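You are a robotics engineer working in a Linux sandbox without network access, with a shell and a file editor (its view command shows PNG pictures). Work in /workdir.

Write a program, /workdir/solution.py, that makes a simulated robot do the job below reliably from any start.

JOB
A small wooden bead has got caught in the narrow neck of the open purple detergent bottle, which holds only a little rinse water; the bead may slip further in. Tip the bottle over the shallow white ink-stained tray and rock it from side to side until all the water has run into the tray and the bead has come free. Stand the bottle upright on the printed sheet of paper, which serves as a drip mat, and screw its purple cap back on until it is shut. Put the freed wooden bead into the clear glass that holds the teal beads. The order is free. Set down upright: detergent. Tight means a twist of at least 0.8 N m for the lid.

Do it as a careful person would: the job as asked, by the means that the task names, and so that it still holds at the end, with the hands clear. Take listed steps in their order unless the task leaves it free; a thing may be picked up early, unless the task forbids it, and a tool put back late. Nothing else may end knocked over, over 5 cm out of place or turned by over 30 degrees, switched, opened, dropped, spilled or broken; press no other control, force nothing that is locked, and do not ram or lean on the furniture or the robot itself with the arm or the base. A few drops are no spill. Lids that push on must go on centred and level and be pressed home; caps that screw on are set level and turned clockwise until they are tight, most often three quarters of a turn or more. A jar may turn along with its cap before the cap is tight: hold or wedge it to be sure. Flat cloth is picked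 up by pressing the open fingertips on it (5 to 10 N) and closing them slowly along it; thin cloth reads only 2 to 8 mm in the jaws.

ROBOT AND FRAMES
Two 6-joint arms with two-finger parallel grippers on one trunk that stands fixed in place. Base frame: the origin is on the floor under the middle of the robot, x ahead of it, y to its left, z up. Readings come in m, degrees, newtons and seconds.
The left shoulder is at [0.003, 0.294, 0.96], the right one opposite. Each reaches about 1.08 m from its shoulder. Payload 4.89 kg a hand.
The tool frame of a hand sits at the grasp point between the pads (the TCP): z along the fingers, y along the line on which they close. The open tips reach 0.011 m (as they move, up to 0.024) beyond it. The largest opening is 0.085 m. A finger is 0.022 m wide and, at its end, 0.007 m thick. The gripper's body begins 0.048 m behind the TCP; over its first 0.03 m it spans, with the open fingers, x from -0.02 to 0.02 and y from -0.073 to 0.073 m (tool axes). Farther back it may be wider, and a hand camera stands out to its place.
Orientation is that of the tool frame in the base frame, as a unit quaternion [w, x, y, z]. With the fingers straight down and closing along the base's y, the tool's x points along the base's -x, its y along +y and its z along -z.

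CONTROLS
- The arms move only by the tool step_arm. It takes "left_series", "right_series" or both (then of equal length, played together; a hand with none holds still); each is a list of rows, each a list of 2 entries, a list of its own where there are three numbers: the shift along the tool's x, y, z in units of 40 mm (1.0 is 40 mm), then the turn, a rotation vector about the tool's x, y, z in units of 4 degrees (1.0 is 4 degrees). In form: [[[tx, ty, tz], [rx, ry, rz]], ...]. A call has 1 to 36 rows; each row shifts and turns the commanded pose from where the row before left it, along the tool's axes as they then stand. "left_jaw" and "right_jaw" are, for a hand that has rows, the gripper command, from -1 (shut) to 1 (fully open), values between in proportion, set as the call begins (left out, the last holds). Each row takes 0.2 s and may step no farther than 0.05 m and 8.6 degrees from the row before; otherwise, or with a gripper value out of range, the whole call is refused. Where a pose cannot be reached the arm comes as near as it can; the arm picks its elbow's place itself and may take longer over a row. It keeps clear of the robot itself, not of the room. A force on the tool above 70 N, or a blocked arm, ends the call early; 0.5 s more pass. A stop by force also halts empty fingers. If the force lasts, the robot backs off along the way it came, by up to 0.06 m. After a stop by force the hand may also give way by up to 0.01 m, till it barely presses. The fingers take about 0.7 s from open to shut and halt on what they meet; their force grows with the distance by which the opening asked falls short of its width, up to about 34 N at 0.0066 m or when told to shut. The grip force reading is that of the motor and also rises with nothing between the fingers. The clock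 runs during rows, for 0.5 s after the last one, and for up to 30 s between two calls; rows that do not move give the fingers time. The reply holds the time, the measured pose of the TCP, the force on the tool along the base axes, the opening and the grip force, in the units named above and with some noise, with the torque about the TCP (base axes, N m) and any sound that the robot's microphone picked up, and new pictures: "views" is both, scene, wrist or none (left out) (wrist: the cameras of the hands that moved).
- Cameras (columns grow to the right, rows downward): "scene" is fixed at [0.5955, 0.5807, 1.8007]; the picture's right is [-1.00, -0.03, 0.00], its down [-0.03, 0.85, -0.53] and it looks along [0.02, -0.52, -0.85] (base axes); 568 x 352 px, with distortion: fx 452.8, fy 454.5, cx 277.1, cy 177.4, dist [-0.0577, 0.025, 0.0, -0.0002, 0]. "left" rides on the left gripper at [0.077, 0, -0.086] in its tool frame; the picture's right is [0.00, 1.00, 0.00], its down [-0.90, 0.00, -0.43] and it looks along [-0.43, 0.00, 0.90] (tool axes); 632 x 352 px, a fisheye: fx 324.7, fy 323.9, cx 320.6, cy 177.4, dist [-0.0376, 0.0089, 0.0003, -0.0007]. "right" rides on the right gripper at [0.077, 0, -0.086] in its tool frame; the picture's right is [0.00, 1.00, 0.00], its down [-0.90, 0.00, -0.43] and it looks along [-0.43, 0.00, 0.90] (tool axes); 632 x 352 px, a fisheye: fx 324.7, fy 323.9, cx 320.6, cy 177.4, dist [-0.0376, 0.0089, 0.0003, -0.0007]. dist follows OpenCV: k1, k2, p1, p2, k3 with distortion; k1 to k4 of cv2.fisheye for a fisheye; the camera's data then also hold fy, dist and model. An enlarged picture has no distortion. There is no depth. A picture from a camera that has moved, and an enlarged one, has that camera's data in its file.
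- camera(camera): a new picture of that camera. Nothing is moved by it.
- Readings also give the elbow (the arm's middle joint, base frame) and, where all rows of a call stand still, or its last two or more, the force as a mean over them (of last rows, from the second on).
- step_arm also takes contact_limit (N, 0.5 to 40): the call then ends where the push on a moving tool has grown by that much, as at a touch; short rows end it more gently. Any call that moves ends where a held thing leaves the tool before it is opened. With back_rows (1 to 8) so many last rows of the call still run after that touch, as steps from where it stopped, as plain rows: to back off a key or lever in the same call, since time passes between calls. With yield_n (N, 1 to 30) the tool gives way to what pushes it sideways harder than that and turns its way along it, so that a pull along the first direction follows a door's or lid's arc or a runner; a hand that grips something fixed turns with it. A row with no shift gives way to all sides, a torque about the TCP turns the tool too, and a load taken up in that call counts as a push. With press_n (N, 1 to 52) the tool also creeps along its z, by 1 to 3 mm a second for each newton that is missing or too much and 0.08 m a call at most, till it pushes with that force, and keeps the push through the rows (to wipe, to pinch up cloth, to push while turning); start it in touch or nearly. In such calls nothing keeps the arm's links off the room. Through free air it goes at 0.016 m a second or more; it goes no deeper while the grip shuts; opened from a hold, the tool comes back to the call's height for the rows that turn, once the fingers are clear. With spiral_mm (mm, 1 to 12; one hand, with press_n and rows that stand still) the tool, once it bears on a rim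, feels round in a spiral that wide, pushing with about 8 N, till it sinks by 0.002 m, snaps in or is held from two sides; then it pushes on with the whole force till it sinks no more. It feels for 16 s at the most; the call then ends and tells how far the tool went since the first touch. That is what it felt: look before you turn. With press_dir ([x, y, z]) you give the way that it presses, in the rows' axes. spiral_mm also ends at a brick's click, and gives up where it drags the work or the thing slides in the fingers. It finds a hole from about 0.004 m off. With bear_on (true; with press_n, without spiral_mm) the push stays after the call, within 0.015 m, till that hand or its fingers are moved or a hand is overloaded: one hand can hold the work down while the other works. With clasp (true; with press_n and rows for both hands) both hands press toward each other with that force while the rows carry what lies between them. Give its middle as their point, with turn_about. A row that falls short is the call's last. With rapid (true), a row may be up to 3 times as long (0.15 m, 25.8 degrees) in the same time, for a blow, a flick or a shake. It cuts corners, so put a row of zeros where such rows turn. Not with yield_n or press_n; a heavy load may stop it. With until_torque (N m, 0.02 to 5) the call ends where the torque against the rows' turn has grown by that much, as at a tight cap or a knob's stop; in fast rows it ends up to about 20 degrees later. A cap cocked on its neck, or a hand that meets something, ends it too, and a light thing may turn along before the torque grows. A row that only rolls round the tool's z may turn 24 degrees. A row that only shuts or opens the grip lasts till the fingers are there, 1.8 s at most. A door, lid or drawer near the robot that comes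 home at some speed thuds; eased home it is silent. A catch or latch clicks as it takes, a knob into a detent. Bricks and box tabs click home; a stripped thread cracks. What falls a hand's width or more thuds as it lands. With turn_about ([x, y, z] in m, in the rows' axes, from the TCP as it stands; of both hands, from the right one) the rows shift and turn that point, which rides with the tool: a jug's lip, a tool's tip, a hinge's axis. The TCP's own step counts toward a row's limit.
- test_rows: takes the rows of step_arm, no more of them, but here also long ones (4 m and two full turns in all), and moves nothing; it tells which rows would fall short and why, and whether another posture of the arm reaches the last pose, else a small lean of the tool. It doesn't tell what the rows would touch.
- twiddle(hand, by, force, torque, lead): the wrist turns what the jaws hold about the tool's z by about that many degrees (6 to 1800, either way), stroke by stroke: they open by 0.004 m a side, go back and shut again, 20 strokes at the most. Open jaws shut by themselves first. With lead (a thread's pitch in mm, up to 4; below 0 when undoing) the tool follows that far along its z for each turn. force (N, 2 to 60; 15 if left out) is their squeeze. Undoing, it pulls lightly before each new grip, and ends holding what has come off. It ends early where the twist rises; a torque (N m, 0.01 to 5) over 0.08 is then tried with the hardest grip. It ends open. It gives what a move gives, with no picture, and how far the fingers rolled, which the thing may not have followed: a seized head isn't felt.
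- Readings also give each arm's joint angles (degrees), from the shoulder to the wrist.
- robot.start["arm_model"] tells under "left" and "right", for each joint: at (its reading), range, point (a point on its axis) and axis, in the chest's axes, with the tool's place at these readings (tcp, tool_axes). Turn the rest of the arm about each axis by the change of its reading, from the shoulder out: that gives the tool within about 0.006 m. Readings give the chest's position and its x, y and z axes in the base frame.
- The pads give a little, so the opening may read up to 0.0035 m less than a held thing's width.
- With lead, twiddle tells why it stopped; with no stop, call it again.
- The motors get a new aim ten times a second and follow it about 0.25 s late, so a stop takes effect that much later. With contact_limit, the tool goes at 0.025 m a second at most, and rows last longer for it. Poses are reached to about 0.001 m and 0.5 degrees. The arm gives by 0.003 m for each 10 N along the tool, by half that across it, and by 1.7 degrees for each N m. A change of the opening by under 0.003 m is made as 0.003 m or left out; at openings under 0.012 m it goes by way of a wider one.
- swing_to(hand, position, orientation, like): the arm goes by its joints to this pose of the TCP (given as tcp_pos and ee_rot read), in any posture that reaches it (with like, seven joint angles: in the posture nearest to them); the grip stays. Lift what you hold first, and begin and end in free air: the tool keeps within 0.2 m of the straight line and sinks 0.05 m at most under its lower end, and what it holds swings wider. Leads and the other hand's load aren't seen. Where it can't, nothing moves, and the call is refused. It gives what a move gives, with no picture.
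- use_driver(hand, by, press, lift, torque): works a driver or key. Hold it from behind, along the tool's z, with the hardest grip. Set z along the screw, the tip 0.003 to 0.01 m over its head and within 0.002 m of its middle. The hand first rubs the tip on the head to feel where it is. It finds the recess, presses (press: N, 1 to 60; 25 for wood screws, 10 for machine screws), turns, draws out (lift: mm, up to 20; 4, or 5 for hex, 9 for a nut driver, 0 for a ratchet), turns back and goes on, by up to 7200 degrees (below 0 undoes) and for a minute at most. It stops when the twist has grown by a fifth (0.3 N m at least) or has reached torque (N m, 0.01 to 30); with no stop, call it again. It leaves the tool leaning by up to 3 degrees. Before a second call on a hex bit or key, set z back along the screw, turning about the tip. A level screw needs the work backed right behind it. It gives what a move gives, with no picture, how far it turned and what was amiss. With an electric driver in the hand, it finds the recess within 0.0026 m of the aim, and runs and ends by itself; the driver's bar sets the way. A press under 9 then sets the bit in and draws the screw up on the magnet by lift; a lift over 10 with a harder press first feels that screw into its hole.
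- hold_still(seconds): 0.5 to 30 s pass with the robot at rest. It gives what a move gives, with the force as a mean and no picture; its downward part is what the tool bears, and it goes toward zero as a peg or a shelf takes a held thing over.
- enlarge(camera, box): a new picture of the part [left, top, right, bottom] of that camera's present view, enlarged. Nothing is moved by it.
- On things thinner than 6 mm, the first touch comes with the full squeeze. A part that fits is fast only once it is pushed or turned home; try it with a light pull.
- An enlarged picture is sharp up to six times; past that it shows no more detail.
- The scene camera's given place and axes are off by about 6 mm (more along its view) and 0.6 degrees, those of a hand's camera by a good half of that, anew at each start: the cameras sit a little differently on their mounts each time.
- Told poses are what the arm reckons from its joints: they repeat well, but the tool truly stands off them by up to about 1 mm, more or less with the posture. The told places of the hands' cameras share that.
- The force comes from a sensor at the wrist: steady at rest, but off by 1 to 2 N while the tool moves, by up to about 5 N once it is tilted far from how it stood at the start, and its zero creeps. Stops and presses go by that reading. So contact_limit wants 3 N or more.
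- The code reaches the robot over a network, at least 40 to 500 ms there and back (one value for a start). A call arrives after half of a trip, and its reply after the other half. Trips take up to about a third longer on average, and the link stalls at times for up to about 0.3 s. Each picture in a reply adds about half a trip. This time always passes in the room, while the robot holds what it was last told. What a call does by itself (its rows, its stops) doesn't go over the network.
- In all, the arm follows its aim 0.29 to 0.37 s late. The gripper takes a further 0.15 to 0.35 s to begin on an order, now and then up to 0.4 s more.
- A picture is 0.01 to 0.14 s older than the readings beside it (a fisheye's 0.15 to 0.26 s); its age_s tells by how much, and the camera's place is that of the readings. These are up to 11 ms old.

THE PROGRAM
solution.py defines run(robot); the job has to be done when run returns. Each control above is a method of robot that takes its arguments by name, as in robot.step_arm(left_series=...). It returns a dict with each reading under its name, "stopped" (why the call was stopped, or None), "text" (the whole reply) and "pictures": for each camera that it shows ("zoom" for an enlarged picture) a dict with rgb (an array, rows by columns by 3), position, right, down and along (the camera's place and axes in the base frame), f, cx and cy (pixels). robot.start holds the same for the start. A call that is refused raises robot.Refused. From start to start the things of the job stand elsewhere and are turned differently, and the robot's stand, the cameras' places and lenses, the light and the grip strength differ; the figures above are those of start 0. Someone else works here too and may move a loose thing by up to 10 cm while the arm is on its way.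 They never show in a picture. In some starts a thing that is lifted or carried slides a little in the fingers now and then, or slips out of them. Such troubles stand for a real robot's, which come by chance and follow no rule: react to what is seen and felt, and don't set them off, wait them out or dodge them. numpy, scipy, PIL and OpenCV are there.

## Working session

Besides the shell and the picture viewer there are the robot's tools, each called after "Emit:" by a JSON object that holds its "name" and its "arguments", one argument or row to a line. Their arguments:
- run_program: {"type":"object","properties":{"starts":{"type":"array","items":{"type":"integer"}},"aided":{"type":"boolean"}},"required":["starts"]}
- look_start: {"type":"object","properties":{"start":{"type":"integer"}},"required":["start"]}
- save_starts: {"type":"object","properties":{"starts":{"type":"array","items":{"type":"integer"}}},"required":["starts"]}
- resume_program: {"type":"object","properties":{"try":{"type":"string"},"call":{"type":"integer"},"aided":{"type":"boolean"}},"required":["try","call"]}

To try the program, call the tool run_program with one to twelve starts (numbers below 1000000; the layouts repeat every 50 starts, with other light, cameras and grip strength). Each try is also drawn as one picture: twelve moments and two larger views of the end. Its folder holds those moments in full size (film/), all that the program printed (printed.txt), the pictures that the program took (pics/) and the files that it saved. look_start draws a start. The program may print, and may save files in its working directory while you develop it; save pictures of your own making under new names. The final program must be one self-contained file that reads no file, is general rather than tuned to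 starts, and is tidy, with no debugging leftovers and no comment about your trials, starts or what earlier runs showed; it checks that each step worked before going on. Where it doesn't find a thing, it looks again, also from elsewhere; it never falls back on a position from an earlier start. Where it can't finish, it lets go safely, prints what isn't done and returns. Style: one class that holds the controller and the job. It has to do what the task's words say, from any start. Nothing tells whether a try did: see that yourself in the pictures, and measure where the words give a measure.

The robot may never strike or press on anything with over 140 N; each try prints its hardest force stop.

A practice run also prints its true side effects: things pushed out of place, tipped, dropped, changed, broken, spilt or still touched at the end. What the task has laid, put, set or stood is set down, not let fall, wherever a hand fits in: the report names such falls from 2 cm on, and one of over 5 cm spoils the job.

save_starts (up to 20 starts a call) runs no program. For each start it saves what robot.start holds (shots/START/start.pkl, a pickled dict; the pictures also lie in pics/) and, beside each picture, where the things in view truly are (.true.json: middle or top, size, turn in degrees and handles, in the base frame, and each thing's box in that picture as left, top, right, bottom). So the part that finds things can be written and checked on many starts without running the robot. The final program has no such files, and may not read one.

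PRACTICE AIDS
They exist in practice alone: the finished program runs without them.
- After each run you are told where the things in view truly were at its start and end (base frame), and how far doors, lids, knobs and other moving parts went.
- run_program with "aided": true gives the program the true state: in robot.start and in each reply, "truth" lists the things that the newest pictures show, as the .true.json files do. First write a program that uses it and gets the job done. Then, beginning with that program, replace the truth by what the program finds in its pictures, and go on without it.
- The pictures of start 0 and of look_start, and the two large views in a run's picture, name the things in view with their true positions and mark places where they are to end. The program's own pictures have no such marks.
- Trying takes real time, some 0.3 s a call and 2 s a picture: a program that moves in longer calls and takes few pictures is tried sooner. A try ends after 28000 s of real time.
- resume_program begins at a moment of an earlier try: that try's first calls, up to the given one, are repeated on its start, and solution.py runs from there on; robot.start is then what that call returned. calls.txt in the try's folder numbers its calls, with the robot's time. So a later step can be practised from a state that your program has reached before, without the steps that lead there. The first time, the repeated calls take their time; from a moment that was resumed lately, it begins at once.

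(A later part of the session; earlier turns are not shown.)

```bash
cd /workdir; cat src/c_control.py
```

```text
# ---------------------------------------------------------------- the controller and the job

STILL = [[0, 0, 0], [0, 0, 0]]
STANDOFF = 0.09
CARRY_LIFT = 0.02
BEAD_OPENING, FINGER_REACH = 0.034, 0.0228
HANDLE_GRIP = shifted(HANDLE_X, 0, HANDLE_Z) @ pointing(180, 5)     # the tool in the bottle's frame
SURVEY = {'left': shifted(0.44, 0.12, 1.25) @ pointing(45, 52),
          'right': shifted(0.55, -0.35, 1.17) @ pointing(28, 28)}
PARK = {'left': shifted(0.42, 0.36, 1.15) @ pointing(180, 90), 'right': SURVEY['right']}
CAP_GRIPS = shifted(z=CAP_GRIP_Z) @ pointing(np.arange(0, 360, 15), 90)
ABOVE_NECK = shifted(z=SPOUT_Z + 0.06) @ pointing(0, 90)
WOUND_BACK, TIGHT = 165, 1.0        # the last joint's angle at which screwing begins, and the twist (N m) that ends it
FAR = shifted(z=10)
BEAD_ROLL, POUR_ROLL, ROCK_SWING = 112, 167, 8
ROLLS = np.linspace(0, POUR_ROLL, 31)

# For each thing: the step of the search over the desk, the turns that are tried, and the score that shows it is there.
SEARCHES = {'bottle': (0.02, np.arange(0, 360, 45), 0.42), 'cap': (0.01, [0], 0.5),
            'tray': (0.01, np.arange(0, 180, 10), 0.38), 'paper': (0.018, np.arange(0, 360, 9), 0.4),
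            'glass': (0.006, [0], 0.5), 'bead': (0.005, [0], 0.6)}
NEARBY, ANYWHERE = 0.13, 1.3


class Job:
    def __init__(self, robot):
        self.robot = robot
        self.now = robot.start
        self.at = {'robot': np.eye(4)}                  # where the things that stand were last seen
        self.held = {'left': None, 'right': None}       # name of the held thing, and the tool's pose in its frame
        self.mounts = dict.fromkeys(OTHER, (0.5, place(CAMERA) @ CAMERA[:3, :3]))       # score, offset from the TCP
        self.capped = False
        self.random = np.random.default_rng(0)

    # ------------------------------------------------------------ readings and moves

    def call(self, control, **arguments):
        try:
            reply = getattr(self.robot, control)(**arguments)
        except self.robot.Refused as refusal:
            raise RuntimeError(f'{control} was refused ({refusal})') from refusal
        if 'left_tcp_pos' in reply:
            self.now = reply
        return reply

    def tool(self, hand):
        pose = shifted(*self.now[hand + '_tcp_pos'])
        pose[:3, :3] = Rotation.from_quat(np.roll(self.now[hand + '_ee_rot'], -1)).as_matrix()
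        return pose

    def joints(self, hand):
        return np.delete(self.now[hand + '_joint angles'], 2)

    def opening(self, hand):
        return self.now[hand + '_grip_width']

    def holds(self, hand):
        return self.opening(hand) > 0.01

    def held_pose(self, hand):
        return self.tool(hand) @ np.linalg.inv(self.held[hand][1])

    def pose_of(self, name):
        """Where a thing is, be it held or standing; None if that is not known."""
        for hand, held in self.held.items():
            if held and held[0] == name:
                return self.held_pose(hand)
        if name == 'cap' and self.capped:
            return self.pose_of('bottle') @ shifted(z=CAP_SHUT_Z)
        return self.at.get(name)

    def play(self, hand, rows, **options):
        """Runs rows; tells why they were stopped, or None."""
        return self.call('step_arm', **{hand + '_series': rows}, **options)['stopped']

    def set_jaws(self, hand, opening):
        self.play(hand, [STILL] * 5, **{hand + '_jaw': 2 * opening / OPEN - 1})

    def follow(self, hand, path, pace=1.0, **options):
        """Runs along a path of tool poses, easing in and out; tells why it was stopped, or None."""
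        path = np.concatenate([[self.tool(hand)], path])
        shifts, turns = steps_of(path)
        effort = np.maximum(np.linalg.norm(shifts, axis=1) / 0.04, np.linalg.norm(turns, axis=1) / 7.5) / pace
        done = np.concatenate([[0], np.cumsum(effort + 1e-9)])
        calls = int(np.ceil(1.5 * done[-1] / 34))
        time = np.linspace(0, 1, max(2, int(np.ceil(1.5 * done[-1] / calls))) + 1)[1:]
        for part in range(calls):
            index = np.interp((part + time ** 2 * (3 - 2 * time)) / calls * done[-1], done, np.arange(len(done)))
            whole = np.minimum(index.astype(int), len(path) - 2)
            aims = [between(path[i], path[i + 1], share) for i, share in zip(whole, index - whole)]
            shifts, turns = steps_of(np.array([self.tool(hand), *aims]))
            rows = [[(shift / 0.04).tolist(), (turn / 4).tolist()] for shift, turn in zip(shifts, turns)]
            stopped = self.play(hand, rows + [STILL], **options)
            if stopped:
                return stopped
            if np.linalg.norm(place(self.tool(hand)) - place(aims[-1])) > 0.012:
                return 'fell short'
        return None

    def move(self, hand, path, pace=1.0, **options):
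        stopped = self.follow(hand, path, pace, **options)
        if stopped:
            raise RuntimeError(f'the {hand} arm was stopped ({stopped})')

    def touch_down(self, hand, depth, force=4.0):
        """Lowers the hand slowly by depth at most; tells whether it met something."""
        rows = [[(self.tool(hand)[2, :3] * -0.002 / 0.04).tolist(), [0, 0, 0]]] * min(36, int(np.ceil(depth / 0.002)))
        return bool(self.play(hand, rows, contact_limit=force))

    # ------------------------------------------------------------ planning

    def room_around(self, hand, centres, radii, ignore=(), things=None, other=None):
        """Gap from each ball to the things, and to the other arm in the postures given (else as it stands)."""
        room = np.ones(centres.shape[:-1])
        for name, pose in {**self.at, **(things or {})}.items():
            if name in BLOCKS and name not in ignore:
                room = np.minimum(room, distance_to(BLOCKS[name], apply(np.linalg.inv(pose), centres)) - radii)
        other = self.joints(OTHER[hand])[None] if other is None else other
        if len(other):
            held = self.held[OTHER[hand]]
            far, far_radii = self.body(OTHER[hand], other, OPEN, held if held and held[0] not in ignore else None)
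            room = np.minimum(room, gaps(centres, radii, far.reshape(-1, 3), np.tile(far_radii, len(other))))
        return room

    @staticmethod
    def body(hand, joints, opening, held):
        centres, radii = arm_balls(hand, joints, opening)
        if held:
            skin = apply(link_frames(hand, joints)[3] @ np.linalg.inv(held[1]), SKINS[held[0]])
            centres, radii = np.concatenate([centres, skin], -2), np.concatenate([radii, np.zeros(skin.shape[-2])])
        return centres, radii

    def room(self, hand, poses, touch=(), opening=None, held=None, spare=4, **world):
        """The clearance of an arm at each tool pose, -1 out of reach. The fingers may meet the things in touch."""
        joints = joints_for(hand, poses)
        able = allowed(joints, spare)
        result = np.full(able.shape, -1.0)
        if able.any():
            held = self.held[hand] if held is None else held
            centres, radii = self.body(hand, joints[able], self.opening(hand) if opening is None else opening, held)
            own = (held[0],) if held else ()
            load = BEFORE_FINGERS + len(finger_balls(0))
            parts = [(slice(BEFORE_FINGERS), own), (slice(BEFORE_FINGERS, load), (*own, *touch)),
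                     (slice(load, None), (*own, *touch, 'desk'))]
            rooms = [self.room_around(hand, centres[:, part], radii[part], ignore, **world) for part, ignore in parts]
            rooms.append(0.015 + gaps(centres[:, BEFORE_HAND:], radii[BEFORE_HAND:],
                                      centres[:, :LONG_LINKS], radii[:LONG_LINKS]))
            result[able] = np.concatenate(rooms, 1).min(1)
        return result

    def room_along(self, hand, path, spare, **terms):
        joints = joints_for(hand, path)
        if not allowed(joints, spare).all() or np.abs(np.diff(joints, axis=0)).max() > 30:
            return np.full(len(path), -1.0)
        return self.room(hand, path, spare=spare, **terms)

    def route(self, hand, start, goal, poses_of, bend, margin=0.03, tries=150, **terms):
        """A clear path between two states: the straight one, else the shortest of some curved ones, else None."""
        ends = self.room(hand, poses_of(np.array([start, goal])), spare=0, **terms) - 0.003
        t = np.linspace(0, 1, 48)[:, None]
        needed = np.minimum(margin, np.minimum(ends[0] + 0.2 * t ** 2, ends[1] + 0.2 * (1 - t) ** 2))[:, 0]
        found = []
        for count in range(tries if ends[0] > -0.03 and ends[1] > 0 else 0):
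            first, second = (bend() * min(1.0, count / 40) for _ in range(2))
            path = poses_of(start + t * (goal - start) + 3 * t * (1 - t) * ((1 - t) * first + t * second))
            if (self.room_along(hand, path, 0, **terms) >= needed).all():
                found.append(path)
                if count == 0 or len(found) == 4:
                    break
        return min(found, key=lambda path: np.linalg.norm(steps_of(path)[0], axis=1).sum(), default=None)

    def free_route(self, hand, goal):
        return self.route(hand, joints_for(hand, self.tool(hand)), joints_for(hand, goal),
                          lambda joints: link_frames(hand, joints)[3],
                          lambda: self.random.normal((0, -25, 0, 0, 0, 0), (20, 20, 25, 25, 20, 30)), tries=300)

    def carry_route(self, hand, grip, start, goal, **terms):
        """A path that takes the bottle from one pose to another, upright one, as low as it can."""
        first = np.array([*place(start), *Rotation.from_matrix(start[:3, :3]).as_euler('ZYX', degrees=True)])
        last = np.array([*place(goal), first[3] + wrapped(yaw_of(goal) - first[3]), 0, 0])
        return self.route(
            hand, first, last,
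            lambda s: shifted(*s.T[:3]) @ turned('z', s.T[3]) @ turned('y', s.T[4]) @ turned('x', s.T[5]) @ grip,
            lambda: self.random.uniform((-0.2, -0.2, 0, -40, 0, 0), (0.1, 0.2, 0.25, 40, 0, 0)),
            margin=0.02, tries=80, held=('bottle', grip), **terms)

    def go_to_any(self, hand, poses, cost=0.0):
        """Goes through free air to the cheapest of the poses that has a clear way; tells which."""
        travel = np.abs(joints_for(hand, poses) - self.joints(hand)) @ (1, 1, 1, 0.6, 0.6, 0.3)
        for index in np.argsort(cost + travel / 100)[:8]:
            path = self.free_route(hand, poses[index])
            if path is not None:
                self.move(hand, path, 0.6 if self.held[hand] else 1.0)
                return index
        raise RuntimeError(f'the {hand} arm has no clear way')

    def park(self, hand):
        self.go_to_any(hand, PARK[hand][None])

    def approach_room(self, hand, grips, name, opening=OPEN, standoff=STANDOFF, **world):
        """Clearance for coming straight at each grip."""
        stations = [grips @ shifted(z=-standoff * share) for share in (0, 0.5, 1)]
        room = np.min([self.room(hand, poses, (name, 'desk'), opening, (), **world) for poses in stations], 0)
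        return np.where(np.abs(joints_for(hand, stations[0]) - joints_for(hand, stations[2])).max(-1) < 60, room, -1)

    def bottle_spots(self):
        """Poses in which the bottle stands free on the desk with its handle in the right hand's reach."""
        along, depth, yaw = grid(np.arange(0.16, 1.0, 0.04), np.arange(0.08, 0.34, 0.04), np.arange(150, 290, 15))
        spots = standing(*place(self.at['desk'] @ shifted(along, depth)).T[:2], yaw)
        spots = spots[allowed(joints_for('right', spots @ HANDLE_GRIP))]
        skin = apply(spots, SKINS['bottle'])
        inside = apply(np.linalg.inv(self.at['desk']), skin)[..., 1].min(1)
        room = np.min([inside, self.room_around('right', skin, 0, ('bottle', 'desk'), other=()).min(1),
                       self.approach_room('right', spots @ HANDLE_GRIP, 'bottle', other=(), things={'bottle': FAR})], 0)
        return spots[room > 0.025], room[room > 0.025]

    # ------------------------------------------------------------ looking

    def look(self, *hands):
        """New pictures from the hands' cameras, whose places are checked against the open fingers that they show."""
        pictures = []
        for hand in hands:
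            picture = prepared(self.call('camera', camera=hand)['pictures'][hand])
            if self.opening(hand) > OPEN - 0.001:
                guesses = self.tool(hand) @ shifted(*grid(*[np.linspace(-0.009, 0.009, 7)] * 3))
                fingers, score = match('fingers', [picture], guesses, 0.003)
                if score > self.mounts[hand][0]:
                    self.mounts[hand] = score, picture['axes'] @ (picture['position'] - place(fingers))
            pictures.append(dict(picture, position=place(self.tool(hand)) + self.mounts[hand][1] @ picture['axes']))
        return pictures

    def other_purple(self, name):
        return {other: self.pose_of(other) for other in HEIGHTS if other != name and self.pose_of(other) is not None}

    def inside(self, name, poses):
        """Whether poses lie over the inside of the tray or the glass."""
        return beside(BLOCKS[name], place(np.linalg.inv(self.at[name]) @ poses))[..., 0] < 0

    def sighting(self, name, pictures, reach):
        """The pose on the desk, within reach of a thing's last place, at which it shows best; and its score."""
        step, turns, _ = SEARCHES[name]
        offsets = step * np.arange(-np.ceil(reach / step), np.ceil(reach / step) + 1)
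        x, y, _ = place(self.at.get(name, self.at['desk']))
        poses = standing(*grid(x + offsets, y + offsets))
        on_desk = place(np.linalg.inv(self.at['desk']) @ poses)[:, :2]
        poses = poses[((on_desk > 0.03) & (on_desk < (1.15, 0.45))).all(1)]
        if not len(poses):
            return None, 0
        if name == 'bead':
            poses[:, 2, 3] += BEAD_R + TRAY_FLOOR * self.inside('tray', poses) + GLASS_FILL * self.inside('glass', poses)
        poses = poses @ turned('z', turns)[:, None]
        if name not in HEIGHTS:
            return match(name, pictures, poses.reshape(-1, 4, 4), step)
        others = self.other_purple(name)
        scores = np.array([purple_scores(name, pictures, alike, others).sum(0) for alike in poses])
        guesses = poses[np.arange(len(turns)), scores.argmax(1)][np.argsort(-scores.max(1))]
        if name == 'bottle' and name in self.at:
            guesses = [*guesses, self.at[name]]
        return fit_purple(name, pictures, guesses, others) if scores.max() > 0.3 else (None, 0)

    def locate(self, name, pictures, reach=NEARBY):
        """Notes where a thing stands; tells whether the pictures show it."""
        pose, score = self.sighting(name, pictures, reach)
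        if score > SEARCHES[name][2]:
            self.at[name] = pose
        return score > SEARCHES[name][2]

    def has_moved(self, name, pictures):
        """Whether a thing clearly shows at another place than before, which is then noted."""
        pose, score = self.sighting(name, pictures, NEARBY)
        moved = (score > SEARCHES[name][2] and np.linalg.norm(place(pose) - place(self.at[name])) > 0.015
                 and (name in HEIGHTS or score > self.sighting(name, pictures, 0.001)[1] + 0.1))
        if moved:
            self.at[name] = pose
        return moved

    def look_round(self, pictures):
        """Keeps up with the small things on the desk, which the arms have to go round."""
        for name in ('tray', 'glass', 'cap'):
            if name in self.at:
                self.has_moved(name, pictures)

    def check_grip(self, hand, pictures, stands=False):
        """Notes how the held thing lies in the fingers now; tells whether the pictures show that."""
        name, grip = self.held[hand]
        pose, tool, others = self.held_pose(hand), self.tool(hand), self.other_purple(name)
        if stands:
            pose, score = fit_purple(name, pictures, [standing(*place(pose)[:2], yaw_of(pose))], others)
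        else:
            pose, score = fit_purple(name, pictures, [pose], others, tool)
        if score < 0.55 and hand == 'right':
            x, z, pitch, twist = grid((0, -0.015, 0.015, -0.03, 0.03), (0, -0.012), (0, -12, 12), (0, -15, 15, -30, 30, -45, 45))
            slid = tool @ shifted(x, 0, z) @ turned('y', pitch) @ turned('x', twist) @ np.linalg.inv(grip)
            pose, score = max((pose, score), fit_purple(name, pictures, likeliest(name, pictures, slid, others), others, tool),
                              key=lambda fit: fit[1])
        if score > SEARCHES[name][2]:
            self.held[hand] = name, np.linalg.inv(pose) @ tool
        return score > SEARCHES[name][2]

    def view(self, name, target, distance, pitch, other=None, then=None, away=False):
        """Puts the left camera where it sees target, clear of the right arm's postures; with away, somewhere new."""
        heading, steep, roll, far = grid(np.arange(0, 360, 30), (45, 60, 75, 88), (0, 90, 180, 270), (1.0, 1.25))
        eyes = shifted(*target) @ pointing(heading, steep) @ shifted(z=-distance * far) @ turned('z', roll)
        poses = eyes @ turned('x', -10) @ np.linalg.inv(CAMERA)
        sight = target + (place(eyes) - target)[:, None] * np.linspace(0.15, 1, 9)[:, None]
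        free = self.room_around('left', sight, 0, (name, 'desk'), other=other if then is None else then).min(1)
        cost = 100 * np.maximum(0.07 - free, 0) + np.abs(steep - pitch) / 15 + 4 * (far - 1)
        if away:
            near = np.linalg.norm(place(eyes) - place(self.tool('left') @ CAMERA), axis=1) < 0.4 * distance
            cost += 10 * near + self.random.uniform(0, 2, len(cost))
        clear = np.minimum(self.room('left', poses), self.room('left', poses, other=other)) > 0.045
        if not clear.any():
            raise RuntimeError(f'no view of the {name}')
        self.go_to_any('left', poses[clear], cost[clear])

    def search(self, name, distance, pitch, **postures):
        """Gets a good view of a thing with the left camera, trying other sides and the whole desk if need be."""
        misses = 0 if name in self.at else 2
        for _ in range(10):
            if misses < 2:
                target, far = place(self.at[name] @ shifted(z=HEIGHTS.get(name, 0) / 2)), distance
            else:
                target, far = place(self.at['desk'] @ shifted(0.8 - 0.3 * ((misses - 2) % 3), 0.2)), max(distance, 0.45)
            self.view(name, target, far, pitch, away=misses > 0, **postures)
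            pictures = self.look('left')
            if not self.locate(name, pictures, ANYWHERE if misses else NEARBY):
                misses += 1
            elif misses > 1 or np.linalg.norm((place(self.at[name]) - target)[:2]) > 0.08:
                misses = 0
            else:
                return pictures
        raise RuntimeError(f'the {name} is nowhere to be seen')
```

```bash
cd /workdir; cat src/e_job.py
```

```text
    # ------------------------------------------------------------ taking hold and letting go

    def reach_for(self, hand, name, grip):
        """Goes to stand off a grip on a thing and looks again; tells whether the thing is still there."""
        planned = self.at[name] @ grip
        self.set_jaws(hand, OPEN)
        self.go_to_any(hand, (planned @ shifted(z=-STANDOFF))[None])
        if not self.locate(name, self.look(*sorted({hand, 'left'}))):
            return False
        shift, turn = steps_of(np.array([planned, self.at[name] @ grip]))
        return np.linalg.norm(shift) < 0.015 and np.linalg.norm(turn) < 10

    def close_on(self, hand, name, grip, width):
        """Moves in from the standoff and grips; tells whether the fingers hold something of that width."""
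        pose = self.pose_of(name)
        goal = pose @ grip
        back = goal @ shifted(z=place(np.linalg.inv(goal) @ self.tool(hand))[2])
        if not self.follow(hand, [back, goal @ shifted(z=-0.03)], 0.4) and not self.follow(
                hand, [goal], 0.15, contact_limit=8):
            self.set_jaws(hand, 0)
            if abs(self.opening(hand) - width) < 0.006:
                self.held[hand] = name, np.linalg.inv(pose) @ self.tool(hand)
                self.at.pop(name, None)
                return True
            self.set_jaws(hand, OPEN)
        self.move(hand, [back], 0.4)
        return False

    def let_go(self, hand, opening=OPEN, standoff=STANDOFF):
        """Opens the fingers and draws them back."""
        name, pose = self.held[hand][0], self.held_pose(hand)
        self.held[hand] = None
        if name != 'cap' or not self.capped:
            self.at[name] = standing(*place(pose)[:2], yaw_of(pose))
        self.set_jaws(hand, opening)
        self.move(hand, [self.tool(hand) @ shifted(z=-standoff)], 0.4)

    def hover(self, hand):
        """Holds the thing in a hand upright just above the desk."""
        pose = self.held_pose(hand)
        self.move(hand, [standing(*place(pose)[:2], yaw_of(pose), CARRY_LIFT) @ self.held[hand][1]], 0.15)

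    def set_down(self, hand):
        """Stands the bottle on the desk below the hand."""
        if hand == 'right':
            self.check_grip(hand, self.look(hand))
        self.hover(hand)
        if not self.touch_down(hand, CARRY_LIFT + 0.015):
            raise RuntimeError('the bottle did not meet the desk')
        self.let_go(hand)

    # ------------------------------------------------------------ handling the bottle

    def plan_turn(self):
        """A grip on the neck for the left hand, and a pose to carry the bottle to where the right can take it."""
        bottle = self.at['bottle']
        heading, pitch, roll = grid(np.arange(0, 360, 15), (35, 55, 70), (0, 180))
        grips = shifted(z=RIM_Z + 0.008) @ pointing(heading, pitch) @ turned('z', roll)
        able = self.approach_room('left', bottle @ grips, 'bottle') > 0.02
        grips, pitch = grips[able], pitch[able]
        spots, room = self.bottle_spots()
        turn = wrapped(yaw_of(spots) - yaw_of(bottle))
        cost = (6 * np.linalg.norm(place(spots) - place(bottle), axis=1) + np.abs(turn) / 150
                + np.abs(joints_for('right', spots @ HANDLE_GRIP)[:, 4] + 90) / 100 + 40 * np.maximum(0.05 - room, 0))
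        cost = cost[:, None] + np.abs(pitch - 55) / 40
        for share in np.linspace(0, 1, 5):
            on_way = standing(*(place(bottle) + share * (place(spots) - place(bottle))).T[:2],
                              yaw_of(bottle) + share * turn, CARRY_LIFT)
            joints = joints_for('left', on_way[:, None] @ grips)
            cost[~(allowed(joints, 6) & (joints[..., 2] > 18 + 12 * share))] = np.inf
        lifted = shifted(z=CARRY_LIFT)
        for index in np.argsort(cost, axis=None)[:200]:
            spot, grip = np.unravel_index(index, cost.shape)
            if np.isfinite(cost[spot, grip]) and self.approach_room(
                    'left', (spots[spot] @ grips[grip])[None], 'bottle', things={'bottle': spots[spot]}) > 0.02:
                if self.carry_route('left', grips[grip], lifted @ bottle, lifted @ spots[spot],
                                    opening=NECK_WIDTH) is not None:
                    return grips[grip], spots[spot]
        raise RuntimeError("no way to bring the bottle's handle into reach")

    def turn_bottle(self):
        """The left hand takes the bottle by its neck and stands it with the handle toward the right hand."""
        if self.held['left']:
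            raise RuntimeError("the bottle's handle is out of reach")
        self.park('right')
        grip, spot = self.plan_turn()
        if self.reach_for('left', 'bottle', grip) and self.close_on('left', 'bottle', grip, NECK_WIDTH):
            self.hover('left')
            path = self.carry_route('left', self.held['left'][1], self.held_pose('left'), shifted(z=CARRY_LIFT) @ spot)
            if path is not None:
                self.move('left', path, 0.5)
            self.set_down('left')

    def take_handle(self):
        """The right hand takes the standing bottle by its handle, while the left camera looks on."""
        for _ in range(8):
            way = joints_for('right', self.at['bottle'] @ HANDLE_GRIP @ shifted(z=np.array([0, -STANDOFF])))
            self.look_round(self.search('bottle', 0.36, 70, other=np.vstack([way[allowed(way)], self.joints('right')])))
            grip = (self.at['bottle'] @ HANDLE_GRIP)[None]
            if self.approach_room('right', grip, 'bottle', other=()) < 0.015:
                self.turn_bottle()
            elif (self.approach_room('right', grip, 'bottle') > 0.012 and self.reach_for('right', 'bottle', HANDLE_GRIP)
                  and self.close_on('right', 'bottle', HANDLE_GRIP, HANDLE_WIDTH)):
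                pictures = self.look('left', 'right')
                self.check_grip('right', pictures, stands=True)
                self.look_round(pictures[:1])
                return
        raise RuntimeError('could not take the bottle by its handle')

    def lift_bottle(self):
        self.hover('right')
        self.check_grip('right', self.look('right'))

    def carry_to_any(self, spots):
        """The right hand carries the bottle to the first spot that it has a way to; tells whether there was one."""
        for spot in spots:
            path = self.carry_route('right', self.held['right'][1], self.held_pose('right'),
                                    shifted(z=CARRY_LIFT) @ spot, other=())
            if path is not None:
                if self.room('right', path[::4], spare=0).min() < min(0.02, self.room('right', path[::4], spare=0, other=()).min()):
                    self.view('desk', place(spot), 0.5, 55, joints_for('right', path[::6]))
                self.move('right', path, 0.5)
                return True
        return False

    def stand_bottle(self, *needs):
        """The right hand stands the bottle on a free spot of the desk that meets as many of the needs as it can."""
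        spots, room = self.bottle_spots()
        cost = (2 * np.linalg.norm(place(spots) - place(self.held_pose('right')), axis=1) + 40 * np.maximum(0.05 - room, 0)
                + np.abs(joints_for('right', spots @ HANDLE_GRIP)[:, 4] + 90) / 100)
        if self.can_cap in needs:
            cost += np.maximum(45 - np.nan_to_num(joints_for('left', spots @ ABOVE_NECK)[:, 2]), 0) / 20
        for count in range(len(needs), -1, -1):
            if self.carry_to_any(spot for spot in spots[np.argsort(cost)] if all(need(spot) for need in reversed(needs[:count]))):
                self.set_down('right')
                self.park('right')
                return
        raise RuntimeError('no free place to stand the bottle')

    # ------------------------------------------------------------ emptying the bottle

    def tipped(self, course, roll, swing, height):
        """Tool poses with the bottle rolled over by roll and swung about its spout, which is at height over the tray.

        course is the tray's middle, the hand's heading, the side that it rolls to, and how far it points down.
        """
        middle, heading, side, pitch = course
        roll, swing = np.broadcast_arrays(roll, swing)
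        lean = np.interp(roll, (0, 70, 115, 155), (0, pitch, pitch, 10))
        bottle = turned('z', heading + 180 + swing) @ turned('y', -lean) @ turned('x', side * roll) @ shifted(z=-SPOUT_Z)
        spout = middle - np.interp(roll, (105, 140), (0.02, 0))[:, None] * bottle[:, :2, 2]
        return shifted(*spout.T, DESK_Z + height) @ bottle @ self.held['right'][1]

    def spout_heights(self, course):
        """For each of the rolls, the least height of the spout that keeps the hand and the bottle off the things."""
        skin = apply(np.linalg.inv(self.held['right'][1]), SKINS['bottle'])
        balls = np.concatenate([LINK_BALLS[3], finger_balls(HANDLE_WIDTH), np.pad(skin, ((0, 0), (0, 1)))])
        heights = np.zeros(len(ROLLS))
        for swing in (0, -ROCK_SWING, ROCK_SWING):
            centres = apply(self.tipped(course, ROLLS, swing * (ROLLS > BEAD_ROLL - 6), 0), balls[:, :3])
            for name in ('desk', 'furniture', 'tray', 'glass', 'cap'):
                margin = 0.016 if name in ('desk', 'tray') else 0.02
                lift = lift_over(BLOCKS[name], apply(np.linalg.inv(self.at[name]), centres), balls[:, 3] + margin)
                heights = np.maximum(heights, lift.max(1))
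        for index in range(len(ROLLS) - 2, -1, -1):
            heights[index] = max(heights[index], heights[index + 1] - 0.012)
        for index in range(1, len(ROLLS)):
            heights[index] = max(heights[index], heights[index - 1] - 0.03)
        return heights + np.interp(ROLLS, (50, 90), (0.02, 0))

    def pour_poses(self, course, roll, swing=0.0):
        return self.tipped(course, roll, swing, np.interp(roll, ROLLS, self.spout_heights(course)))

    def plan_pour(self):
        """The course that pours from lowest over the tray, and the path to its start."""
        options, middle, grip = [], place(self.at['tray'])[:2], self.held['right'][1]
        for heading, side, pitch in zip(*grid(np.arange(-30, 120, 10), (-1, 1), (3, 12, 25, 40))):
            course = middle, heading, side, pitch
            if not allowed(joints_for('right', self.tipped(course, ROLLS[15:], 0, 0.08))).all():
                continue
            rocked = self.pour_poses(course, *grid((BEAD_ROLL, POUR_ROLL - 10), (-ROCK_SWING, ROCK_SWING)))
            room = min(self.room_along('right', self.pour_poses(course, ROLLS), 8, other=()).min(),
                       self.room('right', rocked, other=()).min())
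            if room > 0.012:
                lengthwise = abs(np.sin(np.radians(heading - yaw_of(self.at['tray']))))
                height = np.interp((103, 103, 135, 150), ROLLS, self.spout_heights(course)).mean()
                options.append((height - 0.008 * lengthwise, len(options), course))
        for _, _, course in sorted(options)[:12]:
            start = self.pour_poses(course, [0.0])[0] @ np.linalg.inv(grip)
            path = self.carry_route('right', grip, self.held_pose('right'), start, other=())
            if path is not None:
                return course, path
        raise RuntimeError('no room to tip the bottle over the tray')

    def tip(self, course, roll, pace):
        """Rolls the bottle on from where it is."""
        rolls = np.linspace(0, POUR_ROLL, 168)
        alike = (self.tipped(course, rolls, 0, 0)[:, :3, :3] * self.tool('right')[:3, :3]).sum((1, 2))
        self.move('right', self.pour_poses(course, np.linspace(rolls[alike.argmax()], roll, 24)), pace)

    def check_aim(self, course, grip):
        """Makes sure that the tray is still in its place, and that the bottle has not slid far from the planned grip."""
        pictures = self.look('left', 'right')
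        self.has_moved('tray', pictures[:1])
        seen = self.check_grip('right', pictures[1:])
        slide = apply(np.linalg.inv(self.held['right'][1]), SKINS['bottle']) - apply(np.linalg.inv(grip), SKINS['bottle'])
        if not seen or np.linalg.norm(slide, axis=1).mean() > 0.03:
            raise RuntimeError('the bottle has slid in the fingers')
        if np.linalg.norm(place(self.at['tray'])[:2] - course[0]) > 0.015:
            raise RuntimeError('the tray has been moved')

    def pour(self):
        """Tips the held bottle over the tray and rocks it, first for the bead and then for the water."""
        grip, (course, path) = self.held['right'][1], self.plan_pour()
        poses = np.concatenate([path[::8], self.pour_poses(course, np.linspace(0, POUR_ROLL, 6))])
        self.view('tray', place(self.at['tray']), 0.42, 60, joints_for('right', poses),
                  joints_for('right', self.pour_poses(course, (70, BEAD_ROLL))))
        self.check_aim(course, grip)
        self.move('right', path, 0.5)
        wave, swell = np.sin(np.linspace(0, 4 * np.pi, 49)), np.sin(np.linspace(0, 2 * np.pi, 49)) ** 2
        try:
            for roll, pace in ((70, 0.6), (90, 0.4), (BEAD_ROLL, 0.2), (126, 0.2), (145, 0.2), (POUR_ROLL, 0.2)):
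                self.check_aim(course, grip)
                self.tip(course, roll, pace)
                if roll == BEAD_ROLL:
                    self.move('right', self.pour_poses(course, BEAD_ROLL, ROCK_SWING * wave), 0.5)
            self.move('right', self.pour_poses(course, POUR_ROLL - 25 * swell, ROCK_SWING * wave), 0.7)
        finally:
            if self.holds('right'):
                self.tip(course, 0, 0.8)
                self.check_grip('right', self.look('right'))

    def empty_bottle(self):
        self.search('tray', 0.35, 75)
        self.take_handle()
        self.lift_bottle()
        self.pour()
        self.stand_bottle(self.can_fetch_cap, self.can_cap)
        self.at.setdefault('bead', self.at['tray'])
        self.search('bead', 0.25, 85)

    # ------------------------------------------------------------ capping

    def can_fetch_cap(self, spot):
        """Whether, with the bottle at spot, the left hand can get at the cap and the right one at the handle."""
        world = {'things': {'bottle': spot}, 'other': ()}
        return (self.approach_room('right', (spot @ HANDLE_GRIP)[None], 'bottle', **world) > 0.018
                and (self.approach_room('left', self.at['cap'] @ CAP_GRIPS, 'cap', **world) > 0.02).sum() >= 4)

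    def can_cap(self, spot):
        """Whether the left hand can work from above on a bottle that the right hand holds at spot."""
        world = {'things': {'bottle': spot}, 'other': joints_for('right', spot @ HANDLE_GRIP)[None]}
        return (allowed(world['other']) and joints_for('left', spot @ ABOVE_NECK)[2] > 22 and np.sort(
            self.room('left', spot @ shifted(z=RIM_Z) @ CAP_GRIPS, ('bottle', 'cap'), OPEN, (), **world))[2] > 0.012)

    def make_sure(self, *needs):
        """Stands the bottle elsewhere unless its place meets the first of the needs."""
        if not needs[0](self.at['bottle']):
            self.take_handle()
            self.lift_bottle()
            self.stand_bottle(*needs)

    def take_cap(self):
        for _ in range(6):
            self.search('cap', 0.3, 80)
            room = self.approach_room('left', self.at['cap'] @ CAP_GRIPS, 'cap')
            roll = np.abs(joints_for('left', self.at['cap'] @ CAP_GRIPS)[:, 5] - self.joints('left')[5])
            grip = CAP_GRIPS[np.argmax(np.where(room > 0, np.minimum(room, 0.04) - roll / 1e4, -1))]
            if room.max() > 0.008 and self.reach_for('left', 'cap', grip) and self.close_on('left', 'cap', grip, 2 * CAP_R):
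                self.move('left', [shifted(z=STANDOFF) @ self.tool('left')], 0.4)
                return
        raise RuntimeError('could not pick up the cap')

    def wound_back(self, height, grip):
        """The left tool's pose with the cap level at height on the bottle's axis, and its last joint wound back."""
        cap = standing(*place(self.held_pose('right') @ shifted(z=RIM_Z))[:2], 0, height)
        return cap @ turned('z', WOUND_BACK - joints_for('left', cap @ grip)[5]) @ grip

    def cap_height(self):
        return place(self.held_pose('left'))[2] - DESK_Z

    def lift_cap_off(self):
        self.move('left', [shifted(z=SPOUT_Z + 0.025 - self.cap_height()) @ self.tool('left')], 0.3, contact_limit=15)
        self.capped = False

    def seat_cap(self):
        """Sets the cap on the neck, down to the thread."""
        self.go_to_any('left', self.wound_back(SPOUT_Z + 0.025, self.held['left'][1])[None])
        for _ in range(4):
            pictures = self.look('left', 'right')
            self.check_grip('left', pictures[:1])
            self.check_grip('right', pictures, stands=True)
            self.move('left', [self.wound_back(SPOUT_Z + above, self.held['left'][1]) for above in (0.025, 0.008)], 0.2)
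            self.touch_down('left', 0.05)
            if self.cap_height() > RIM_Z + 0.008:
                self.play('left', [STILL] * 10, press_n=8, spiral_mm=7)
            if abs(self.cap_height() - RIM_Z) < 0.008 and self.holds('left'):
                self.capped = True
                return
            self.lift_cap_off()
        raise RuntimeError('the cap did not go on the neck')

    def regrip_cap(self):
        """Takes hold of the cap on the neck."""
        grip = np.linalg.inv(self.pose_of('cap')) @ self.wound_back(CAP_SHUT_Z, CAP_GRIPS[0])
        self.set_jaws('left', OPEN)
        self.go_to_any('left', (self.pose_of('cap') @ grip @ shifted(z=-0.06))[None])
        if not self.close_on('left', 'cap', grip, 2 * CAP_R):
            self.capped = False
            raise RuntimeError('the cap is not on the neck')

    def turn_cap(self):
        """Turns the cap clockwise as far as the wrist goes; tells whether it has become tight."""
        self.play('left', [STILL] * 2)
        idle, axis = self.now['left_moment'][2], place(np.linalg.inv(self.held['left'][1])).tolist()
        self.play('left', [[[0, 0, 0], [0, 0, 2.5]]] * int((self.joints('left')[5] + WOUND_BACK) / 10),
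                  press_n=8, until_torque=0.3, turn_about=axis)
        while self.now['left_moment'][2] - idle < TIGHT and self.joints('left')[5] > -WOUND_BACK and self.holds('left'):
            self.play('left', [[[0, 0, 0], [0, 0, 0.75]], STILL], turn_about=axis)
        return self.now['left_moment'][2] - idle >= TIGHT

    def cap_bottle(self):
        fresh = not self.capped
        if fresh:
            self.search('cap', 0.3, 80)
            self.make_sure(self.can_fetch_cap, self.can_cap)
            self.take_cap()
        self.make_sure(self.can_cap)
        self.take_handle()
        if fresh:
            self.seat_cap()
        for stroke in range(3):
            if not self.held['left']:
                self.regrip_cap()
            tight, turn = self.turn_cap(), WOUND_BACK - self.joints('left')[5]
            if tight and fresh and stroke == 0 and turn < 150:
                self.move('left', self.held_pose('left') @ turned('z', np.linspace(0, turn, 24)) @ self.held['left'][1])
                self.lift_cap_off()
                raise RuntimeError('the cap was cocked on the neck')
            self.let_go('left', standoff=0.06)
            if tight:
                return
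        raise RuntimeError('the cap did not get tight')

    # ------------------------------------------------------------ the paper

    def overhang(self, poses):
        """How far the foot of the bottle reaches over the paper's edge; negative where it lies within."""
        return (np.abs(apply(np.linalg.inv(self.at['paper']) @ poses, SKINS['bottle'])[..., :2]) - PAPER_HALF).max((-1, -2))

    def carry_to_paper(self):
        x, y, yaw = grid(np.arange(-0.04, 0.05, 0.02), np.arange(-0.04, 0.05, 0.02), np.arange(140, 280, 10))
        spots = standing(*place(self.at['paper'] @ shifted(x, y)).T[:2], yaw)
        free = np.minimum(self.approach_room('right', spots @ HANDLE_GRIP, 'bottle', other=()),
                          self.room_around('right', apply(spots, SKINS['bottle']), 0, ('bottle', 'desk'), other=()).min(1))
        cost = (30 * np.hypot(x, y) + 30 * self.overhang(spots)
                + np.maximum(35 - joints_for('right', spots @ HANDLE_GRIP)[:, 2], 0) / 20)
        if not self.carry_to_any(spots[free > 0.02][np.argsort(cost[free > 0.02])][:12]):
            raise RuntimeError('no way to the paper')

    def stand_on_paper(self):
        if not self.held['right']:
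            self.take_handle()
        self.look_round(self.search('paper', 0.55, 50))
        self.lift_bottle()
        self.carry_to_paper()
        if self.has_moved('paper', self.look('left')):
            self.carry_to_paper()
        self.set_down('right')
        pictures = self.look('left', 'right')
        self.has_moved('paper', pictures[:1])
        if not self.locate('bottle', pictures) or self.overhang(self.at['bottle']) > 0.01:
            raise RuntimeError('the bottle does not stand on the paper')
        self.park('right')

    # ------------------------------------------------------------ the bead

    def bead_grips(self):
        """Tool poses from above round the bead, and how far their fingertips stay from the tray's wall."""
        heading, aside = grid(np.arange(0, 360, 10), (0, -0.005, 0.005))
        poses = self.at['bead'] @ pointing(heading, 90) @ shifted(aside, 0, -0.016)
        tips = [(x, y, 0.02) for x in (-0.011, 0.011) for y in (-BEAD_OPENING / 2 - 0.006, BEAD_OPENING / 2 + 0.006)]
        outside = beside(BLOCKS['tray'], apply(np.linalg.inv(self.at['tray']) @ poses, tips))[..., 0]
        return poses, (-outside if self.inside('tray', self.at['bead']) else outside).min(1) - 0.3 * np.abs(aside)

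    def stand_over_bead(self, poses, cost):
        """Goes to the cheapest of some tool poses at the bead, just above it; tells whether the bead is still there."""
        planned = self.at['bead']
        clear = self.approach_room('left', poses, 'tray', BEAD_OPENING, 0.05) > 0.008
        grip = np.linalg.inv(planned) @ poses[clear][self.go_to_any('left', poses[clear] @ shifted(z=-0.05), cost[clear])]
        if not self.locate('bead', self.look('left'), 0.02):
            return False
        self.move('left', self.at['bead'] @ grip @ shifted(z=np.array([-0.05, -0.014])), 0.3)
        return True

    def roll_bead_inward(self):
        """Rolls the bead out of a corner of the tray under the closed fingertips."""
        inward = place(self.at['tray']) - place(self.at['bead'])
        heading = np.degrees(np.arctan2(inward[1], inward[0]))
        poses = (self.at['bead'] @ turned('z', heading) @ shifted(-0.005, 0, 0.028) @ pointing(np.array([0, 180]), 90))
        if self.stand_over_bead(poses, np.zeros(2)):
            self.set_jaws('left', 0)
            self.touch_down('left', 0.016, 3)
            pressed = shifted(z=-0.001) @ self.tool('left')
            self.follow('left', [pressed, shifted(*0.03 * unit(inward * (1, 1, 0))) @ pressed], 0.1)
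            self.move('left', [shifted(z=0.04) @ self.tool('left')], 0.3)

    def take_bead(self):
        """Picks the bead up; tells False if it lies in the glass already."""
        for _ in range(8):
            self.set_jaws('left', BEAD_OPENING)
            pictures = self.search('bead', 0.25, 85)
            self.locate('tray', pictures)
            self.has_moved('glass', pictures)
            if self.inside('glass', self.at['bead']):
                return False
            poses, wall = self.bead_grips()
            if wall.max() < 0.003 and self.inside('tray', self.at['bead']):
                self.roll_bead_inward()
            elif self.stand_over_bead(poses, 400 * np.maximum(0.014 - wall, 0)):
                self.touch_down('left', 0.025, 3)
                short = place(self.tool('left'))[2] - (place(self.at['bead'])[2] - BEAD_R + FINGER_REACH)
                self.move('left', [shifted(z=0.004 if short < 0.002 else 0.0013) @ self.tool('left')], 0.2)
                self.set_jaws('left', 0)
                if self.opening('left') > 0.012 and short < 0.005:
                    self.held['left'] = ('bead', np.linalg.inv(self.at['bead']) @ self.tool('left'))
                    self.move('left', [shifted(z=0.04) @ self.tool('left')], 0.3)
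                    return True
                self.set_jaws('left', BEAD_OPENING)
                self.move('left', [shifted(z=0.05) @ self.tool('left')], 0.3)
        raise RuntimeError('could not pick up the bead')

    def move_bead(self):
        self.search('glass', 0.3, 80)
        if not self.take_bead():
            return
        for _ in range(3):
            planned = self.at['glass']
            poses = planned @ shifted(z=GLASS_H + 0.05) @ pointing(np.arange(0, 360, 15), 90)
            room = np.minimum(self.room('left', poses), self.room('left', poses @ shifted(z=0.07), ('glass',)))
            self.go_to_any('left', poses[room > 0.015])
            if not self.locate('glass', self.look('left')):
                self.search('glass', 0.3, 80)
            elif np.linalg.norm(place(self.at['glass']) - place(planned)) < 0.02:
                break
        else:
            raise RuntimeError('could not get over the glass')
        pose = self.tool('left')
        pose[:2, 3] = place(self.at['glass'])[:2]
        self.move('left', [pose, pose @ shifted(z=0.04)], 0.3)
        self.touch_down('left', 0.06, 3)
        self.move('left', [shifted(z=0.003) @ self.tool('left')], 0.2)
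        if not self.holds('left') or place(self.held_pose('left'))[2] > DESK_Z + GLASS_H - 0.02:
            raise RuntimeError('the bead did not get down into the glass')
        self.let_go('left', 0.025, 0.12)
        if self.locate('bead', self.look('left')) and not self.inside('glass', self.at['bead']):
            raise RuntimeError('the bead lies beside the glass')

    # ------------------------------------------------------------ the whole job

    def survey(self):
        """Finds the desk, and on it the things that the arms have to mind."""
        x, y, yaw = grid(np.arange(-0.15, 0.25, 0.02), np.arange(-0.15, 0.2, 0.02), np.arange(-8, 9, 2))
        corners = standing(0.27, 0.295, -45) @ shifted(x, y) @ turned('z', yaw)
        for aside in (0, 15, -15):
            for hand in ('right', 'left'):
                pose = shifted(*place(SURVEY[hand])) @ turned('z', aside) @ shifted(*-place(SURVEY[hand])) @ SURVEY[hand]
                self.call('swing_to', hand=hand, position=place(pose).tolist(),
                          orientation=np.roll(Rotation.from_matrix(pose[:3, :3]).as_quat(), 1).tolist(),
                          like=np.insert(joints_for(hand, pose), 2, 0).tolist())
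            pictures = self.look('left', 'right')
            desk, score = match('desk', pictures, corners, 0.02)
            if score > 0.6:
                self.at['desk'] = self.at['furniture'] = desk
                break
        else:
            raise RuntimeError('the desk is nowhere to be seen')
        for name, count in (('bottle', 2), ('cap', 2), ('tray', 1), ('glass', 1)):
            self.locate(name, pictures[:count], ANYWHERE)
        for name in ('bottle', 'cap', 'tray', 'glass'):
            if name not in self.at:
                self.search(name, 0.45, 70)

    def put_aside(self):
        """Lays the cap on a free place of the desk, or the bead into the tray."""
        name, grip = self.held['left']
        if name == 'bead':
            spots = self.at['tray'] @ shifted(z=TRAY_FLOOR + BEAD_R) @ turned('z', np.arange(0, 360, 30))
        else:
            along, depth, yaw = grid(np.arange(0.12, 0.7, 0.04), np.arange(0.1, 0.34, 0.04), np.arange(0, 360, 60))
            spots = self.at['desk'] @ shifted(along, depth) @ turned('z', yaw)
        poses = shifted(z=0.04) @ spots @ grip
        room = self.room('left', poses, ('desk', 'tray') if name == 'bead' else ('desk',), OPEN)
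        self.go_to_any('left', poses[room > 0.03], -40 * np.minimum(room[room > 0.03], 0.08))
        self.touch_down('left', 0.06, 3)
        self.let_go('left', BEAD_OPENING if name == 'bead' else OPEN)

    def clear_hands(self):
        """Sets down what the hands hold, and takes them out of the way."""
        for hand in ('left', 'right'):
            if self.held[hand] and (not self.holds(hand) or self.held[hand][0] == 'cap' and self.capped):
                self.let_go(hand, standoff=0.06)
            elif self.held[hand] and self.held[hand][0] != 'bottle':
                self.put_aside()
            elif self.held[hand] and place(self.held_pose(hand))[2] < DESK_Z + 0.004:
                self.let_go(hand)
            elif self.held[hand]:
                self.set_down(hand) if hand == 'left' else self.stand_bottle()
        for hand in ('left', 'right'):
            self.park(hand)

    def run(self):
        steps = [(self.survey, 'finding the things'), (self.empty_bottle, 'emptying the bottle into the tray'),
                 (self.cap_bottle, 'screwing the cap on'), (self.stand_on_paper, 'standing the bottle on the paper'),
                 (self.move_bead, 'putting the bead into the glass'), (self.clear_hands, 'taking the hands away')]
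        failures = 0
        while steps and failures < 4:
            try:
                if failures:
                    self.clear_hands()
                steps[0][0]()
                steps, failures = steps[1:], 0
            except RuntimeError as trouble:
                print(f'Trouble in {steps[0][1]}: {trouble}.')
                failures += 1
        if steps:
            with contextlib.suppress(RuntimeError):
                self.clear_hands()
            print('Not done:', '; '.join(text for _, text in steps) + '.')


def run(robot):
    Job(robot).run()
```

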